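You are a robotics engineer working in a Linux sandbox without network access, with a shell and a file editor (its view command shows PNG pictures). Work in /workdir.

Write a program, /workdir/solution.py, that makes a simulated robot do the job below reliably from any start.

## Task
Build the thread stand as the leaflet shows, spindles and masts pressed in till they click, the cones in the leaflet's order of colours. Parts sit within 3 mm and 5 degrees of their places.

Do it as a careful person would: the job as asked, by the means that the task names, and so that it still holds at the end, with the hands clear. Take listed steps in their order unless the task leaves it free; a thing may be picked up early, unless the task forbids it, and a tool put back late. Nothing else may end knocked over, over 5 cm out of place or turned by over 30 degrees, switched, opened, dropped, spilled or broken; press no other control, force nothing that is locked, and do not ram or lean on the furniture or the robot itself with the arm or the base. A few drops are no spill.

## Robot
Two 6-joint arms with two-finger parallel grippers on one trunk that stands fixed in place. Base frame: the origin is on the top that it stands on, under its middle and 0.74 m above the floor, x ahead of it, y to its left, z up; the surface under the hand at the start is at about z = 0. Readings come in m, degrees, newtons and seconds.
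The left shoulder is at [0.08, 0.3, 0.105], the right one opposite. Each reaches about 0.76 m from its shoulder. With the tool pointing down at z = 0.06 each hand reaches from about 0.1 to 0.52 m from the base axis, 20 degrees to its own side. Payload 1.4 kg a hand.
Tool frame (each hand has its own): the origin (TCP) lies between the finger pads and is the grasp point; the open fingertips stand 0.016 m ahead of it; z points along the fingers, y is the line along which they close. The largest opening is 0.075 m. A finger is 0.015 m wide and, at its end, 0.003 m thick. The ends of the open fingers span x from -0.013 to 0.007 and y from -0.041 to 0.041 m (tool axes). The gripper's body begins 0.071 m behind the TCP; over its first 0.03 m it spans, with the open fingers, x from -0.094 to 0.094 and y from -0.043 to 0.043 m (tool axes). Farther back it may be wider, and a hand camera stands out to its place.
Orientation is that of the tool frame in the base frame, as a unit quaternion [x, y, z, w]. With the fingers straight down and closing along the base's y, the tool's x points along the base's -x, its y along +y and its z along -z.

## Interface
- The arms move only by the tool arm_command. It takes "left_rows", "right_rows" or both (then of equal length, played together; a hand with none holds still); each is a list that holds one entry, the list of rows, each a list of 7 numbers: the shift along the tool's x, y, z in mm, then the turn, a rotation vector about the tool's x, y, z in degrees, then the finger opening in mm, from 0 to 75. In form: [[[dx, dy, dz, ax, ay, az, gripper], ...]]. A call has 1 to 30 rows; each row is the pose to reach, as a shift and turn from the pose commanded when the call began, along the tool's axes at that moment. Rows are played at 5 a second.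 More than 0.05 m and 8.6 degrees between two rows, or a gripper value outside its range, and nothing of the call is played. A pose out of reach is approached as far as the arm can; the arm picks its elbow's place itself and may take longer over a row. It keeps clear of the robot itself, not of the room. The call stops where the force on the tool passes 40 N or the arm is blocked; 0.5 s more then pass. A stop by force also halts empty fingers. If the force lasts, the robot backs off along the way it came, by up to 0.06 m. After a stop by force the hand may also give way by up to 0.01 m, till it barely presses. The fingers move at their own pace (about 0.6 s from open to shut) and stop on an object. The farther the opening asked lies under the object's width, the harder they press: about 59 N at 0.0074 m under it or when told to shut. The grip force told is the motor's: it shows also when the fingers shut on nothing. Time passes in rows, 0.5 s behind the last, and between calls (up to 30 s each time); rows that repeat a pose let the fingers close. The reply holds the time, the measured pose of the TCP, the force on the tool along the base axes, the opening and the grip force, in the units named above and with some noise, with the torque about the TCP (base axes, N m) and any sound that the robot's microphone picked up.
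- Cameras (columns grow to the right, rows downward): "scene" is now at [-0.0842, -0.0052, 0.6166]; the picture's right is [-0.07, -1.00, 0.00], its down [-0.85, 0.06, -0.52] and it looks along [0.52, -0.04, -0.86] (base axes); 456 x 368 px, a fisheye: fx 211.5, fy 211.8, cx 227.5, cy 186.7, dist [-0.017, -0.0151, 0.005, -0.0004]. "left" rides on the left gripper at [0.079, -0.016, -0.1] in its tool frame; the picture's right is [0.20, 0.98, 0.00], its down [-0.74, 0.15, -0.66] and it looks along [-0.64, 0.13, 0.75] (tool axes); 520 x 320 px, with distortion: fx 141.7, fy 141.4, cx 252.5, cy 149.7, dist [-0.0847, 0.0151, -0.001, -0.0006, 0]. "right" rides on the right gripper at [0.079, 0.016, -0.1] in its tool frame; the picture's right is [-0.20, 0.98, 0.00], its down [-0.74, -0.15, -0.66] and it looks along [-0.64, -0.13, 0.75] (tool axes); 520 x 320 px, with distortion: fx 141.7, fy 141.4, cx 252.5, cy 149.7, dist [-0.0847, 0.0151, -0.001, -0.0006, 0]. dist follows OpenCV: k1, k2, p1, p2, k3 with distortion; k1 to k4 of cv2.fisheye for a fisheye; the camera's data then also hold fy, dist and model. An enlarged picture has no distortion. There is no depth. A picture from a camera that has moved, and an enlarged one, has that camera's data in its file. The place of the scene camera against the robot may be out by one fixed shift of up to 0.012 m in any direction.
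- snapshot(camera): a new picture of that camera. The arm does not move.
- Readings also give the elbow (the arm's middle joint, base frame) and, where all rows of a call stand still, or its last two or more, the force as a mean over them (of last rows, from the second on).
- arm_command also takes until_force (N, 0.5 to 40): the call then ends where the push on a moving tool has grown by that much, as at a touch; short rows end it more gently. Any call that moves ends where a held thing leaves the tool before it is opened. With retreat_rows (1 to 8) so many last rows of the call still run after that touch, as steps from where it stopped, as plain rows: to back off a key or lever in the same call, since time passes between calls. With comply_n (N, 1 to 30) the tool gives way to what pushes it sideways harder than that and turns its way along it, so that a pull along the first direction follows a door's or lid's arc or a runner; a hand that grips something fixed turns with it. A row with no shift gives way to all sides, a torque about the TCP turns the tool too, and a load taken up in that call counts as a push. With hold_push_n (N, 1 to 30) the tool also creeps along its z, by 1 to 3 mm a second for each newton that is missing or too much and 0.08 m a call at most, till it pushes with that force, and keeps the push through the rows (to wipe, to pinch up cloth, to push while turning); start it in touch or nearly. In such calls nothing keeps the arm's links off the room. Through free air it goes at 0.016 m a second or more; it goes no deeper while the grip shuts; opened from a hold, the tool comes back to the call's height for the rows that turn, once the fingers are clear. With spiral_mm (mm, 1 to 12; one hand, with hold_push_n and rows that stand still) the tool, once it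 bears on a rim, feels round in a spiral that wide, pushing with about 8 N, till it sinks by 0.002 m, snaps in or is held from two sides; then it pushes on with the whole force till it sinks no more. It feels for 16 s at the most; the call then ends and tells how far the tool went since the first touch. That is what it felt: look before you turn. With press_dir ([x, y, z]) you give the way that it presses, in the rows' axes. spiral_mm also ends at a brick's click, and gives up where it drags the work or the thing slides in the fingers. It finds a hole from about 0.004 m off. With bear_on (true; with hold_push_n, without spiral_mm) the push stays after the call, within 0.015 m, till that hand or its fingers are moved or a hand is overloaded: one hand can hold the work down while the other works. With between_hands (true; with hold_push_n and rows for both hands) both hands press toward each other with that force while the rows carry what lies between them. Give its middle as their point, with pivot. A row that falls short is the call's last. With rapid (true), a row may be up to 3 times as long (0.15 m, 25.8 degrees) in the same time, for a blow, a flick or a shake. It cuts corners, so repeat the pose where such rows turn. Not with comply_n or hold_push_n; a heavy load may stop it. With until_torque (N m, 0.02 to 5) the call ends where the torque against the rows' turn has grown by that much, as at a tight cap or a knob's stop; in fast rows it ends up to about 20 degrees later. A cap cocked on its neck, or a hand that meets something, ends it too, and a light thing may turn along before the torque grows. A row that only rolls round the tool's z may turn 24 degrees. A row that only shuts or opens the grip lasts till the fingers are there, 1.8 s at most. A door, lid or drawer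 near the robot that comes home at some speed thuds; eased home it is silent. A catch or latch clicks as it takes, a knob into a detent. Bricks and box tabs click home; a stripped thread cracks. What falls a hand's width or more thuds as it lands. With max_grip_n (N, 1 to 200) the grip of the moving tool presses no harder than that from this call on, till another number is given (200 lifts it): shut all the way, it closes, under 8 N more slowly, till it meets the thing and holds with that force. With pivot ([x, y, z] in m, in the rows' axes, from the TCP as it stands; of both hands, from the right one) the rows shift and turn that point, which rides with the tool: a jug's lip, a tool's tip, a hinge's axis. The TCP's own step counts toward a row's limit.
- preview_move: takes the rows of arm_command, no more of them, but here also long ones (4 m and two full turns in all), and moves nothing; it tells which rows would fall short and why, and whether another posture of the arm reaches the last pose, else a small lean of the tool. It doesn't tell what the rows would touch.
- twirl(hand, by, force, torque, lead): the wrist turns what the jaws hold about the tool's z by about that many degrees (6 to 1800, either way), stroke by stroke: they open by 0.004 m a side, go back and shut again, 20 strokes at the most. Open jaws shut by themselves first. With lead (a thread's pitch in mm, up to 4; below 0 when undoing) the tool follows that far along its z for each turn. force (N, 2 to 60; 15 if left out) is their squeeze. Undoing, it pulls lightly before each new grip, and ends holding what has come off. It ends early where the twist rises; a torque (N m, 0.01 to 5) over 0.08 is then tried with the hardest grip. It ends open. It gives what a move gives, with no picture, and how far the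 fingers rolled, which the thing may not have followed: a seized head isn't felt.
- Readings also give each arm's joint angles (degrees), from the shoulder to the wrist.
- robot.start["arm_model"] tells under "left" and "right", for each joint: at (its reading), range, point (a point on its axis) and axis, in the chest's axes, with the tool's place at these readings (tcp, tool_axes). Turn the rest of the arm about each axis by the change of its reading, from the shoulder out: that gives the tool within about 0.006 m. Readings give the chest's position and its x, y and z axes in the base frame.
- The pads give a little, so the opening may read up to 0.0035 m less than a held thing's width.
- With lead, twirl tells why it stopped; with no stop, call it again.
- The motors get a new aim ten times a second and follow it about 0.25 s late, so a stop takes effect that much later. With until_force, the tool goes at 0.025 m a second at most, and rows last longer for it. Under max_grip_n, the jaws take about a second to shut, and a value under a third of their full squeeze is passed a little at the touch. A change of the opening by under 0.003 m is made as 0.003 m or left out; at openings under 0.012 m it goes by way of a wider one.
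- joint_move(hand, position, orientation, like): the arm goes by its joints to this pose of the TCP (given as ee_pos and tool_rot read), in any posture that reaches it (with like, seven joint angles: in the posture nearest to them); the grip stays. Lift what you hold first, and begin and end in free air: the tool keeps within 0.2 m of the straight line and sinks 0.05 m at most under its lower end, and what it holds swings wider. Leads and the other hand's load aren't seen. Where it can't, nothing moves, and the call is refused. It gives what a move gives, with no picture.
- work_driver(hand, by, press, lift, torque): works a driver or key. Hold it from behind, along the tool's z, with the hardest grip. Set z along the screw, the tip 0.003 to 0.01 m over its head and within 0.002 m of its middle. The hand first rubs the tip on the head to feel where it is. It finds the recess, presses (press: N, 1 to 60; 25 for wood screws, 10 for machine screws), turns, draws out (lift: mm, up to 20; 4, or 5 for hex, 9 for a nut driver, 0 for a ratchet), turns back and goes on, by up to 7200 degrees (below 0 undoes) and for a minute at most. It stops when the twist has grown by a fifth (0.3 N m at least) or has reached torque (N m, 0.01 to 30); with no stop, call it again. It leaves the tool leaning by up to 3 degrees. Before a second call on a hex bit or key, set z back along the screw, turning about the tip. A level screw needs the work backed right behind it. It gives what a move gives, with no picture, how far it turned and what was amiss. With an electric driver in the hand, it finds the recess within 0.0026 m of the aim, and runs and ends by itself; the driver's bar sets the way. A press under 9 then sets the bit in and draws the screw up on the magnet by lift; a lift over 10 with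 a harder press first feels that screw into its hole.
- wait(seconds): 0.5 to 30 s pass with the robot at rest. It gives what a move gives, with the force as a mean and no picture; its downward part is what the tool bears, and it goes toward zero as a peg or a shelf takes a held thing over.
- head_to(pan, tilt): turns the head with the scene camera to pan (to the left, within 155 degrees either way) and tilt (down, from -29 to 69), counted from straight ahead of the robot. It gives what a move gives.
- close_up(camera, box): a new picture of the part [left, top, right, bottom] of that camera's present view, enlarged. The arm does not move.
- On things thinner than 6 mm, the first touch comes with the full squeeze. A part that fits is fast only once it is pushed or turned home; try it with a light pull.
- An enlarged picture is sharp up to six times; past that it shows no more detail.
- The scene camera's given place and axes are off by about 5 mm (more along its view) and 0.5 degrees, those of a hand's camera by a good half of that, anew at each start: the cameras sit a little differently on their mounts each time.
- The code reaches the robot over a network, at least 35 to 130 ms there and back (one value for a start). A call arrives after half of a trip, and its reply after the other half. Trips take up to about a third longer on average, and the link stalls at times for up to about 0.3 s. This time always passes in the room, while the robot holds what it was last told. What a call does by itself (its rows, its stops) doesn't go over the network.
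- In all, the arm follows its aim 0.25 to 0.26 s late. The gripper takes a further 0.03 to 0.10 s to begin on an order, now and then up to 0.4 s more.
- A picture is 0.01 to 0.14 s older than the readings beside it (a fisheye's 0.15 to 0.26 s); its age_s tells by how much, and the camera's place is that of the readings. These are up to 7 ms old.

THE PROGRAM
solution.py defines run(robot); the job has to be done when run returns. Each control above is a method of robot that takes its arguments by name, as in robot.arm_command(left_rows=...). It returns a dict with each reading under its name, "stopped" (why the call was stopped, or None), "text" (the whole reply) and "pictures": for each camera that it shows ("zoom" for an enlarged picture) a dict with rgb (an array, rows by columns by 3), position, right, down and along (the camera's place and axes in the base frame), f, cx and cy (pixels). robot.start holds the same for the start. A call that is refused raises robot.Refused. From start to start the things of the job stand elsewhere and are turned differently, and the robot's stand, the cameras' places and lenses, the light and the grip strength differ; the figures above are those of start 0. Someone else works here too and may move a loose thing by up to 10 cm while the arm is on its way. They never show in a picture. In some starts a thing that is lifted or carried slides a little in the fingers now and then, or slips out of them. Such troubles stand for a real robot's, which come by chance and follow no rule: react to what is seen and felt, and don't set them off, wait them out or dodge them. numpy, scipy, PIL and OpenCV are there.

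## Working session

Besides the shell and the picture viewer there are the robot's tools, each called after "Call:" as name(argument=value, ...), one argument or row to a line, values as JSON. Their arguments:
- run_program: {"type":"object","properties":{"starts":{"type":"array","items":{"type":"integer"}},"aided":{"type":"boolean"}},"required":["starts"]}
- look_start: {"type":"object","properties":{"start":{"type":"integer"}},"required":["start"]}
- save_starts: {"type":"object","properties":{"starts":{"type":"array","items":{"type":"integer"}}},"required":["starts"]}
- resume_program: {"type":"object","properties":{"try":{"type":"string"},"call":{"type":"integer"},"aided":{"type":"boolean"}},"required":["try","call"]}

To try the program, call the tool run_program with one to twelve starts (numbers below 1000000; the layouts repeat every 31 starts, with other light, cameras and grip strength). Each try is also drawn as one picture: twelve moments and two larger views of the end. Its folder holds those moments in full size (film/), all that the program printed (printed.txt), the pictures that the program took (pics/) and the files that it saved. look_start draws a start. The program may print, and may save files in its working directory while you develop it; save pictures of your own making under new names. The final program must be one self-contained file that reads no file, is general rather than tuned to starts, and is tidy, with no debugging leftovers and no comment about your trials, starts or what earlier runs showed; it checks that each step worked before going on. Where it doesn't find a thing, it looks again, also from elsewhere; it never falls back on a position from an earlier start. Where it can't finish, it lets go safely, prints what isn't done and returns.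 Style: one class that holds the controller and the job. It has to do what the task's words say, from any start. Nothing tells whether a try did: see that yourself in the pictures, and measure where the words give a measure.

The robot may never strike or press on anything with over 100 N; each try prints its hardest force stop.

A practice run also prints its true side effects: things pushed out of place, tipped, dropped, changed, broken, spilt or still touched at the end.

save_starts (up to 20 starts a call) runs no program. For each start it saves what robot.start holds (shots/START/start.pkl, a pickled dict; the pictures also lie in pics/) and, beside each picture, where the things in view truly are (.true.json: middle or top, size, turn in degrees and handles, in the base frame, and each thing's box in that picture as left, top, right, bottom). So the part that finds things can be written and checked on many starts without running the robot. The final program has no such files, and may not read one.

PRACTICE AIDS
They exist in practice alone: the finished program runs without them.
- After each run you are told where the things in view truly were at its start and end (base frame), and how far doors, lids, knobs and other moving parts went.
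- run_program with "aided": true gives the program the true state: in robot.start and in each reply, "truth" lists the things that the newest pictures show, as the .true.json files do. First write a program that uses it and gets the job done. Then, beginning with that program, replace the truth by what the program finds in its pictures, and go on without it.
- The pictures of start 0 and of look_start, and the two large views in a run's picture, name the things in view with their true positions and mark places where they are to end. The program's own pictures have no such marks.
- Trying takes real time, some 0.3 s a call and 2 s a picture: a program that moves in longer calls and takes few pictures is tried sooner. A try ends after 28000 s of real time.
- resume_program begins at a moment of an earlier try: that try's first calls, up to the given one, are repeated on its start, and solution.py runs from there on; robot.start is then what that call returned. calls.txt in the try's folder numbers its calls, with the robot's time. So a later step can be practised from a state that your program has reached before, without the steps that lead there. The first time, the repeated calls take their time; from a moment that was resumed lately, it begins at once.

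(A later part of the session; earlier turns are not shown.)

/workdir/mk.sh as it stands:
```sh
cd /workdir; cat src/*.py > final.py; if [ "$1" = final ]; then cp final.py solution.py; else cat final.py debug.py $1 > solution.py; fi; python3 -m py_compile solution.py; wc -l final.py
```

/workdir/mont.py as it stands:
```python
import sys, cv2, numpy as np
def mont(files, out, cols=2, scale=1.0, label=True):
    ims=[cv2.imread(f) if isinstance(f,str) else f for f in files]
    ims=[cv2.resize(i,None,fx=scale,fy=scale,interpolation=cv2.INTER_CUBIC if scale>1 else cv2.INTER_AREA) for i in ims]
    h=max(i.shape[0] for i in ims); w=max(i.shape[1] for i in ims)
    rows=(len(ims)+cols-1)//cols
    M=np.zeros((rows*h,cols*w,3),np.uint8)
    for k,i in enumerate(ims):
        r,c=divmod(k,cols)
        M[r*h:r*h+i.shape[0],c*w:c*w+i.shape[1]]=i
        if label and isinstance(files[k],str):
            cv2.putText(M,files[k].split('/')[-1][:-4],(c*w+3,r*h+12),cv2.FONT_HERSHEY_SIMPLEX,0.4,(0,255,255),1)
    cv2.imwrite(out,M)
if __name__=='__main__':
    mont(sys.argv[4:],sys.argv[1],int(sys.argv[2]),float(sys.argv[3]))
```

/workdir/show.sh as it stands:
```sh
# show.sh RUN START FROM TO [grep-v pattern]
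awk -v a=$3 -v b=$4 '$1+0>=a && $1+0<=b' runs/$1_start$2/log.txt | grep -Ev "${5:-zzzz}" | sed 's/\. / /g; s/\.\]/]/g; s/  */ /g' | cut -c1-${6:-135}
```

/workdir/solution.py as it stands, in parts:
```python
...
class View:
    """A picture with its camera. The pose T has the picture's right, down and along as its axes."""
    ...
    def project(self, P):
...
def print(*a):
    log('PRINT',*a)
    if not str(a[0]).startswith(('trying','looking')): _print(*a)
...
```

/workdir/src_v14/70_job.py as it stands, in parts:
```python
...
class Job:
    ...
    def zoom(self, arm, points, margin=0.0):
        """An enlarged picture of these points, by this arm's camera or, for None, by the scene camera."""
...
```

```bash
cd /workdir && sh show.sh 033 323 760 846 'insp|reg True|track' 200 | tail -38; echo ...; sh show.sh 033 323 1034 1710 'insp|reg True|settle|track|fit mast|fit bar|AIM|glide' 200 | head -70
```

```text
 778 fit mast d [ 0 0 -0.4] [ 0 0 -0] m 0.70 s 0.66 dr [ 0 -0 0] nv 2 c [ 353.7 -253.9 123.9] lean 0.0 
 786 settle 8 [-1.1 -0.9 -2.5]
 787 dip [2.3 1 9.6] -> [-0.6 0.6 -5.6]
 788 glide [ 352.2 -253.8 156.4] err [1 0 2.6] F [ 2 -0.4 2.9] w 9.7
 789 press [-0.2 0 7.3] F [-0.6 -0.4 3.6] w 9.7
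 790 press [-0.8 0.1 2.7] F [ 1.1 -1.3 6.1] w 9.7
 791 press [-1 0.4 0.5] F [ 0.9 0.1 11.7] w 9.7
 792 TEXT ['heard: snap'] w 0.0603 0.0097
 792 press [-1.9 0 -3.6] F [ 1.1 -0.3 13.4] w 9.7
 793 press [-0.1 0.3 -2.4] F [-1.6 -0.1 0.2] w 9.7
 794 fingers 35.6
 795 glide [ 328.5 -273.8 215.2] err [ 0.5 2.1 -0.5] F [ 0 0.5 -1.7] w 35.6
 796 travel right p[ 8 -667 289] hd -98 tilt 33 err [ 1.5 0.5 -0.5] 0.1s
 799 === bar navy -> the guide bar 1s cost 5.2 left [231 -99 19] lean 2 grip 35/14 | take 0.4 p[232 -64 25] hd -91 tilt 37 open 46 | put 1.9 p[351 -65 178] hd -90 tilt 35
 801 travel left p[232 -19 85] hd -91 tilt 37 err [ 2 2.1 -1.9] 0.3s
 804 fit bar d [-1.7 -1.1 3.8] [ 2.4 -1.9 1.2] m 0.75 s 0.90 dr [-0.7 -0.1 0.1] nv 2 c [ 229.4 -100.8 22.4] lean 1.9 
 804 fit bar d [-0 -0 0.1] [ 0.1 -0.2 0 ] m 0.74 s 0.90 dr [-0.3 -0.1 -0 ] nv 2 c [ 229.1 -100.9 22.9] lean 2.0 
 804 fit bar d [-3.4 -1 8.6] [0.1 9 0.3] m 0.50 s 0.93 dr [-0.9 0.1 0.4] nv 2 c [ 226 -101.8 30.1] lean 97.1 
 805 glide [228.7 -32.1 75.5] err [-0.4 0.9 -0.8] F [-0.2 1.4 -0.9] w 45.3
 806 glide [228.4 -59.4 39.7] err [-0.2 2.2 -0.9] F [-0.9 2.3 -0.3] w 45.3
 807 glide [228.3 -66.2 30.7] err [ 0.7 2.4 -1 ] F [-0.1 2 1.2] w 45.3
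 810 settle 3 [ 0.4 1.2 -0.1]
 811 fingers 21.6
 812 glide [227.7 -67.8 71 ] err [ 0 -0.4 -3.1 0.2 -0.4 -1.6] F [-1.3 -0.3 -2.7] w 21.6
 813 travel left p[351 -67 214] hd -90 tilt 35 err [1 0.7 4.1] 0.1s
 816 fit bar d [ 0.3 -0.8 0.4] [-0.7 0.2 -0.3] m 0.71 s 0.58 dr [0.3 0.1 0.2] nv 2 c [354.6 -97.6 210.9] lean 1.4 
 816 fit bar d [ 0.5 -0.1 -0.7] [-0.2 0.3 -0.2] m 0.74 s 0.59 dr [0.6 0.1 0.4] nv 2 c [355.2 -97.6 210.1] lean 1.4 
 818 fit mast d [0 0 0] [0 0 0] m 0.64 s 0.75 dr [0 0 0] nv 1 c [349.8 55.2 98 ] lean 0.0 
 819 fit mast d [-0 -0.1 0 ] [-0.3 0.1 -0 ] m 0.61 s 0.77 dr [0 0 0] nv 1 c [ 352.1 -254.4 98 ] lean 0.3 
 819 pins [-0 0.4 0.2 0.4]
 819 AIM the guide bar
 822 fit bar d [ 0.7 -1.6 -0.9] [0.2 0.1 0.2] m 0.77 s 0.59 dr [ 0.2 -0 -0.1] nv 2 c [356.5 -99 209.6] lean 1.1 
 823 glide [348 -63.3 204.9] err [ 2.5 1.2 -5.3 1.7 1.2 -4 ] F [ 3.9 -2.3 0.5] w 21.6
 831 settle 8 [ 0.2 0.5 0.5 -0.5 0.5 3.9]
 834 fit bar d [ 0.3 -0.2 -0.4] [0.2 0.2 0.2] m 0.75 s 0.59 dr [-0 0 0.1] nv 2 c [350 -99.7 192.4] lean 1.0 
 842 settle 8 [-0.1 -0.1 -0.1 -0.2 -0 1.9]
 845 fit bar d [ 0.1 0.2 -0.2] [0.1 0.2 0.1] m 0.74 s 0.59 dr [0.1 0 0 ] nv 2 c [350.7 -99 191.8] lean 0.7 
 846 dip [-0.1 0.8 5.2 -0.4 0.7 2.4] -> [-0.2 -0.3 -1.1 -0.7 -0.3 -1.7]
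...
1051 dip [ 0.1 -0.8 9.5 2.8 -0.9 4.6] -> [ 1.3 -1.7 2.7 4.4 -1.7 -0.4]
1055 PRINT trying again: the guide bar does not go in
1057 travel left p[346 -66 214] hd -88 tilt 46 err [-0.2 -1.1 -3.9] 0.0s
1058 reg False [0 0 0] 0
1063 pins [ 0.1 -3 -0 -3 ]
1064 reg False [0 0 0] 0
1069 reg False [0 0 0] 0
1075 reg False [0 0 0] 0
1086 reg False [0 0 0] 0
1104 dip [ 0.1 -3.1 7.9 -0.1 -3.1 2.5] -> [ 0.5 -4 -1.3 0.2 -4 -3.5]
1112 pins [ 0.1 -3.5 0.2 -3.5]
1113 reg False [0 0 0] 0
1125 reg False [0 0 0] 0
1136 reg False [0 0 0] 0
1154 reg False [0 0 0] 0
1157 dip [-0.3 -2.3 7.9 -0.5 -2.4 4.7] -> [ 1 -3.9 0.9 1 -3.9 -0 ]
1164 pins [-0.2 -2.9 -0.5 -2.9]
1179 reg False [0 0 0] 0
1190 reg False [0 0 0] 0
1201 reg False [0 0 0] 0
1213 dip [-1.7 -2.4 9.4 -1.9 -2.5 4.9] -> [-0.1 -4.5 2.1 -0.2 -4.5 -0.7]
1220 pins [ 0.1 -3 -0.9 -3 ]
1221 reg False [0 0 0] 0
1229 reg False [0 0 0] 0
1235 reg False [0 0 0] 0
1269 dip [-0 -2.7 9.8 0.5 -2.7 2.9] -> [-0 -4.8 -0.5 1.2 -4.8 -4 ]
1276 pins [ 2.3 -3 -0.9 -3 ]
1284 reg False [0 0 0] 0
1295 reg False [0 0 0] 0
1302 reg False [0 0 0] 0
1309 reg False [0 0 0] 0
1317 dip [-1.8 -1.5 10.6 2 -1.6 3.4] -> [-2 -2.9 0.8 2.9 -2.9 -3.1]
1324 pins [-0 -2.6 -2.9 -2.6]
1325 reg False [0 0 0] 0
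1371 dip [-4 -3.4 12.6 -1 -3.4 5.8] -> [-2 -5.5 2.3 0.4 -5.6 -1.7]
1378 pins [ 0.3 -3.7 0.5 -3.7]
1379 reg False [0 0 0] 0
1387 reg False [0 0 0] 0
1394 reg False [0 0 0] 0
1405 reg False [0 0 0] 0
1420 dip [-2.8 -3.3 10.3 -1.9 -3.4 3.3] -> [-2.1 -4.5 -0.7 -1.5 -4.5 -3.7]
1427 pins [-0.7 -3.3 -1.9 -3.3]
1428 reg False [0 0 0] 0
1435 reg False [0 0 0] 0
1440 reg False [0 0 0] 0
1457 reg False [0 0 0] 0
1463 dip [-1.1 -2.8 9.9 0.4 -2.8 6 ] -> [ 0.1 -4.1 -0.5 1.3 -4.1 -0.5]
1467 PRINT trying again: the guide bar does not go in
1469 travel left p[222 -55 72] hd -88 tilt 47 err [ 0.8 -0.7 -0.1] 0.1s
1470 reg False [0 0 0] 0
1473 travel left p[222 -59 74] hd -88 tilt 49 err [-0.4 0.6 -0.7] 0.0s
1474 reg False [0 0 0] 0
1478 fingers 47.5
1481 travel left p[ 8 667 289] hd 98 tilt 33 err [-0.6 0.8 2.1] 0.2s
1485 === bar navy -> the guide bar 1s cost 4.6 left [224 -95 23] lean 1 grip 35/10 | take 0.3 p[226 -34 28] hd -91 tilt 34 open 46 | put 0.6 p[350 -39 174] hd -90 tilt 35
1487 travel left p[226 8 90] hd -91 tilt 34 err [ 0.1 2.2 -2.4] 0.2s
1495 fingers 21.8
1497 travel left p[350 -39 210] hd -90 tilt 35 err [-2.7 -1.1 2.3] 0.1s
1503 pins [ 0 -3.5 -0.2 -3.5]
1528 dip [-0.2 -3.1 2.5 -0.2 -3.1 5.2] -> [ 0.6 -4 -1.1 -0.6 -4 1.6]
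1535 pins [-0.2 -3.1 -0.1 -3.1]
1551 dip [-0.9 -2.1 7.1 -0.5 -2.1 7.2] -> [ 0 -3.6 1.8 0.6 -3.6 -0.2]
1558 pins [-0.1 -3.6 -0.6 -3.6]
1569 dip [-1.9 -2.5 5.1 -1.9 -2.5 5.3] -> [ 0.5 -3.4 -1.9 0 -3.3 -5.6]
1576 pins [ 0.8 -3.4 -1.2 -3.4]
1587 dip [ 1.7 -3.1 5.4 -1.1 -3.1 7.9] -> [ 2.9 -4.7 -3.1 0.2 -4.7 -4.3]
1594 pins [-0.3 -3.8 -1 -3.8]
1621 dip [-0.7 -2.2 2.5 -1.3 -2.2 3.5] -> [-0.2 -2.6 -0.8 -0.6 -2.6 -1.8]
1628 pins [ 3.9 -3.5 -2 -3.4]
1655 dip [ 2.2 -4 5.9 -2.5 -4 7 ] -> [ 3.3 -4.8 -0.1 -0.9 -4.8 -1.9]
```

```bash
cd /workdir && ls runs/033_start323/dbg | grep -E '^08(1[6-9]|4[5-9]|5[0-3])' | grep jpg; python3 - <<'E'
import cv2,glob,numpy as np
f=lambda p:cv2.imread(sorted(glob.glob('/workdir/runs/033_start323/dbg/'+p+'*.jpg'))[0])
a,b=f('0845'),f('0850')
cv2.imwrite('/workdir/view/m.png',cv2.resize(np.vstack([a,b]),None,fx=1.3,fy=1.3,interpolation=cv2.INTER_CUBIC))
E
grep -n "dip\|pins" debug.py | cut -c1-400; grep -n "HOLES =" -B1 -A1 src/*.py
```

```text
0816_107_bar.jpg
0816_108_bar.jpg
0818_109_mast.jpg
0819_110_mast.jpg
0845_113_bar.jpg
0850_114_bar.jpg
0850_115_bar.jpg
0852_116_mast.jpg
0853_117_mast.jpg
100:def pdip(s,r,t,a,*x):
101:    log('  dip',AIMED[0],'->',offs(s,a))
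106:wrapm('dip',post=pdip); wrapm('aim',post=paim)
107:wrapm('on_pins',post=lambda s,r,t,sl,d:log('  pins',(apply(r,MAST_HOLES)-apply(s.base@sl.T,MAST_HOLES))[:,:2].ravel()*1000))
src/30_base.py-7-BASE_FRONT, BASE_BACK, BASE_HALF, PITCH = -0.063, 0.047, 0.170, 0.058
src/30_base.py:8:SPINDLE_HOLES = np.array([[0.0, PITCH * k, 0.0] for k in (2, 1, 0, -1, -2)])
src/30_base.py:9:MAST_HOLES = np.array([[0.0, 0.155, 0.0], [0.0, -0.155, 0.0]])
src/30_base.py-10-NUMBERS = np.array([[-0.0417, 0.1158, 0], [-0.0412, 0.0580, 0], [-0.0410, -0.0006, 0],
--
src/55_find.py-19-    Block((-0.129, -0.115), (-0.1, 0.1), (MAT_Z - BASE_Z, -0.02))]
src/55_find.py:20:BASE_HOLES = [Block((-0.005, 0.005), (y - 0.005, y + 0.005), (0, 0)) for _, y, _ in (*SPINDLE_HOLES, *MAST_HOLES)]
src/55_find.py-21-BASE_RIM = [Block(x, y, (-0.006, 0)) for x, y in [
```

View /workdir/view/m.png

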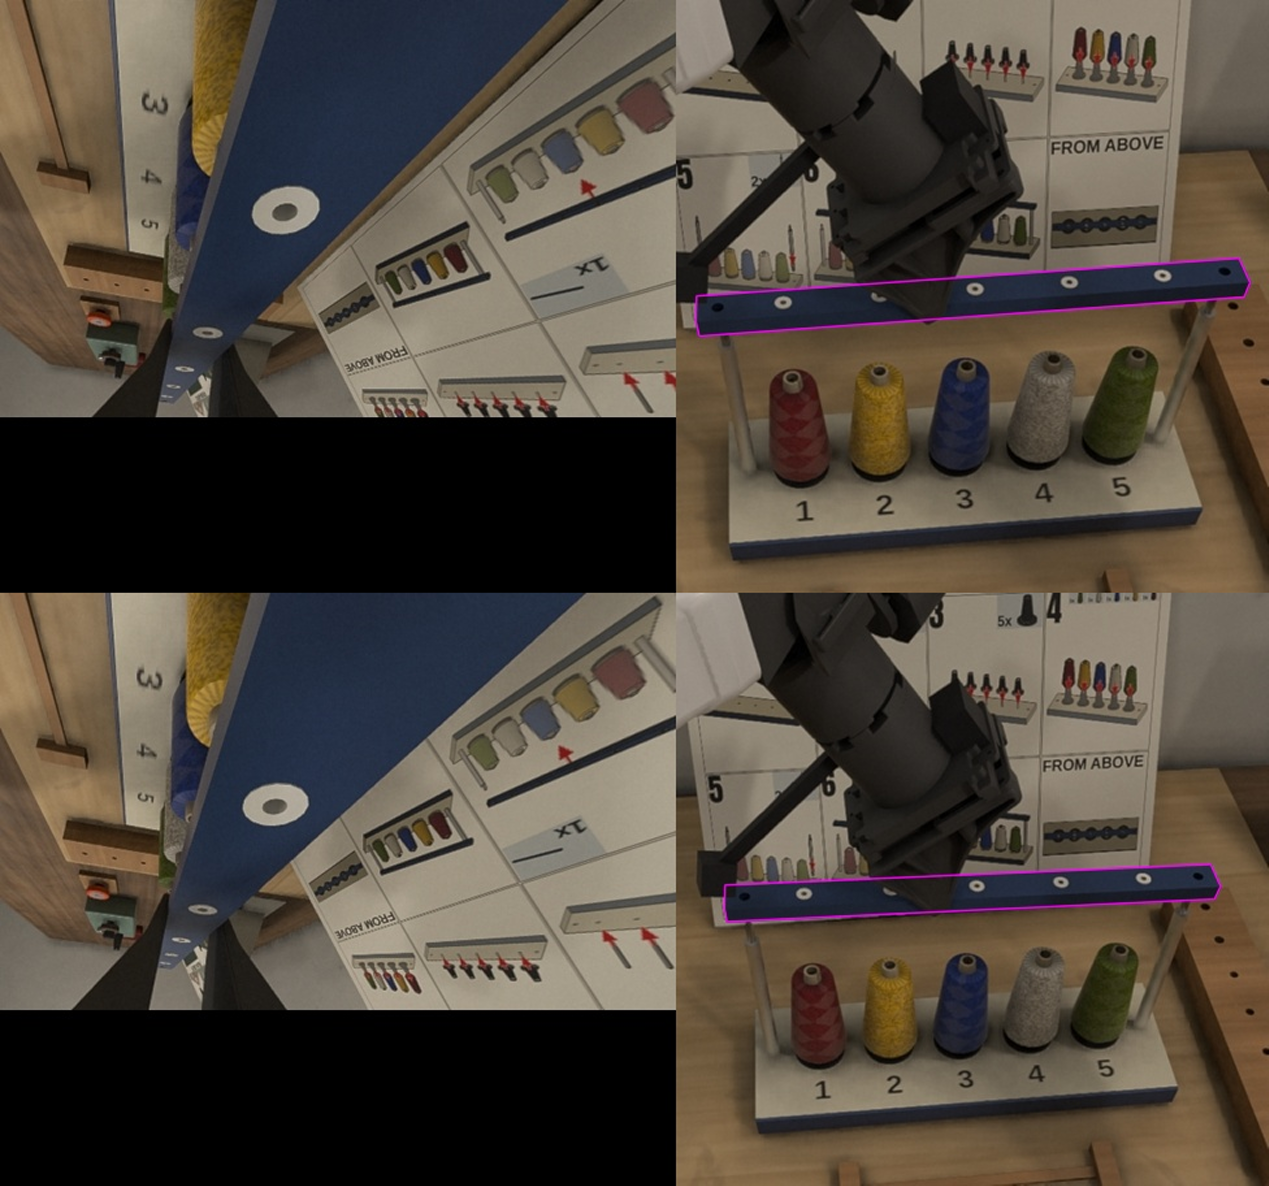

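```bash
cd /workdir && cat > x_probe.py <<'E'


def run(robot):
    v = View(robot.snapshot(camera='scene')['pictures']['scene'])
    for y in (0.048, -0.262):
        u = v.project(np.array([[0.359, y, 0.182]]))[0]
        robot.close_up(camera='scene', box=[int(u[0]) - 14, int(u[1]) - 14, int(u[0]) + 14, int(u[1]) + 14])
    r = robot.snapshot(camera='left')
    r = robot.snapshot(camera='right')
    r = robot.snapshot(camera='scene')
    for t in r.get('truth', []):
        if t['name'] in ('guide bar', 'mast', 'stand base'):
            print(t)
E
cat src/*.py x_probe.py > solution.py
```

```text
(no output)
```

Call:
resume_program(
  try="033_start323",
  call=847,
  aided=true,
)

```text
start 323: the program ran to its end; ended at 1033 s after 6 calls; force stops 0; side effects: stand bar is still touched; picture: runs/034_start323/film.png
truly, at the start (base frame, m): stand base middle [0.351, -0.106, 0.018], turned -89.0 degrees; cone holder middle [0.471, 0.041, 0.031], turned 1.0 degrees; machine cone middle [0.351, 0.312, 0.019], turned -163.0 degrees; cone holder middle [0.279, 0.143, 0.031], turned 99.0 degrees; machine cone middle [0.233, 0.214, 0.054], turned 125.0 degrees; cone holder middle [0.491, -0.03, 0.031], turned 6.0 degrees; machine cone middle [0.185, 0.067, 0.054], turned 75.0 degrees; cone holder middle [0.462, -0.113, 0.031], turned 93.0 degrees; machine cone middle [0.475, 0.176, 0.054], turned 152.0 degrees; cone holder middle [0.386, -0.432, 0.031], turned 114.0 degrees; machine cone middle [0.347, 0.116, 0.054], turned 66.0 degrees; guide bar middle [0.237, -0.108, 0.024], turned -89.0 degrees; spindle middle [0.239, -0.358, 0.071], turned 1.0 degrees; spindle middle [0.281, -0.357, 0.071], turned 1.0 degrees; spindle middle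 [0.323, -0.357, 0.071], turned 1.0 degrees; spindle middle [0.365, -0.356, 0.071], turned 1.0 degrees
truly, at the end (base frame, m): stand base middle [0.351, -0.107, 0.018], turned -89.0 degrees; cone holder middle [0.36, -0.048, 0.055], turned -58.0 degrees; machine cone middle [0.358, 0.01, 0.082], turned -52.0 degrees; machine cone middle [0.359, -0.048, 0.082], turned 127.0 degrees; machine cone middle [0.359, -0.106, 0.082], turned 64.0 degrees; machine cone middle [0.361, -0.165, 0.082], turned 102.0 degrees; machine cone middle [0.36, -0.222, 0.082], turned 86.0 degrees; guide bar middle [0.36, -0.106, 0.183], turned -89.0 degrees; mast middle [0.359, 0.049, 0.098], turned 60.0 degrees; mast middle [0.362, -0.261, 0.098], turned 51.0 degrees; thread stand board middle [0.457, -0.106, 0.003], turned -89.0 degrees; bar rest middle [0.237, -0.108, 0.012], turned -89.0 degrees; leaflet middle [0.624, -0.104, 0.139], turned -89.0 degrees; knurled nut middle [0.255, -0.65, 0.085], turned -90.0 degrees; cracked drive wheel middle [0.255, -0.65, 0.069], turned 0.0 degrees; spindle block middle [0.365, -0.356, 0.021], turned -89.0 degrees
{'name': 'stand base', 'centre': [0.351, -0.107, 0.018], 'size': [0.34, 0.113, 0.024], 'yaw': -89.0, 'tilt': 0, 'foot_top_z': [0.006, 0.03]}
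{'name': 'guide bar', 'centre': [0.36, -0.106, 0.183], 'size': [0.336, 0.022, 0.012], 'yaw': -89.0, 'tilt': 2, 'foot_top_z': [0.171, 0.195]}
{'name': 'mast', 'centre': [0.359, 0.049, 0.098], 'size': [0.011, 0.011, 0.168], 'yaw': 60.0, 'tilt': 0, 'foot_top_z': [0.014, 0.182]}
{'name': 'mast', 'centre': [0.362, -0.261, 0.098], 'size': [0.011, 0.011, 0.168], 'yaw': 51.0, 'tilt': 0, 'foot_top_z': [0.014, 0.182]}
```

```bash
cd /workdir && sh mk.sh >/dev/null && ls runs/034_start323/pics | grep png && python3 - <<'E'
from dev import *
mont(sorted(glob.glob('runs/034_start323/pics/*zoom.png')),'/workdir/view/m.png',2,1.2)
E
```

```text
905_scene.png
906_zoom.png
907_zoom.png
908_left.png
909_right.png
910_scene.png
```

View /workdir/view/m.png

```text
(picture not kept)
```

```bash
cd /workdir && diff -r src src_v14 && sh mk.sh final && cp solution.py final_v14.py && awk 'length>120' solution.py | wc -l && grep -n "open(\|pickle\|truth\|import " solution.py
```

```text
2510 final.py
0
8:from collections import namedtuple
9:from contextlib import contextmanager
10:from functools import lru_cache
11:from itertools import chain, permutations, product
13:import cv2
14:import numpy as np
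15:from scipy import ndimage
16:from scipy.optimize import least_squares
17:from scipy.spatial.transform import Rotation as Rot
```

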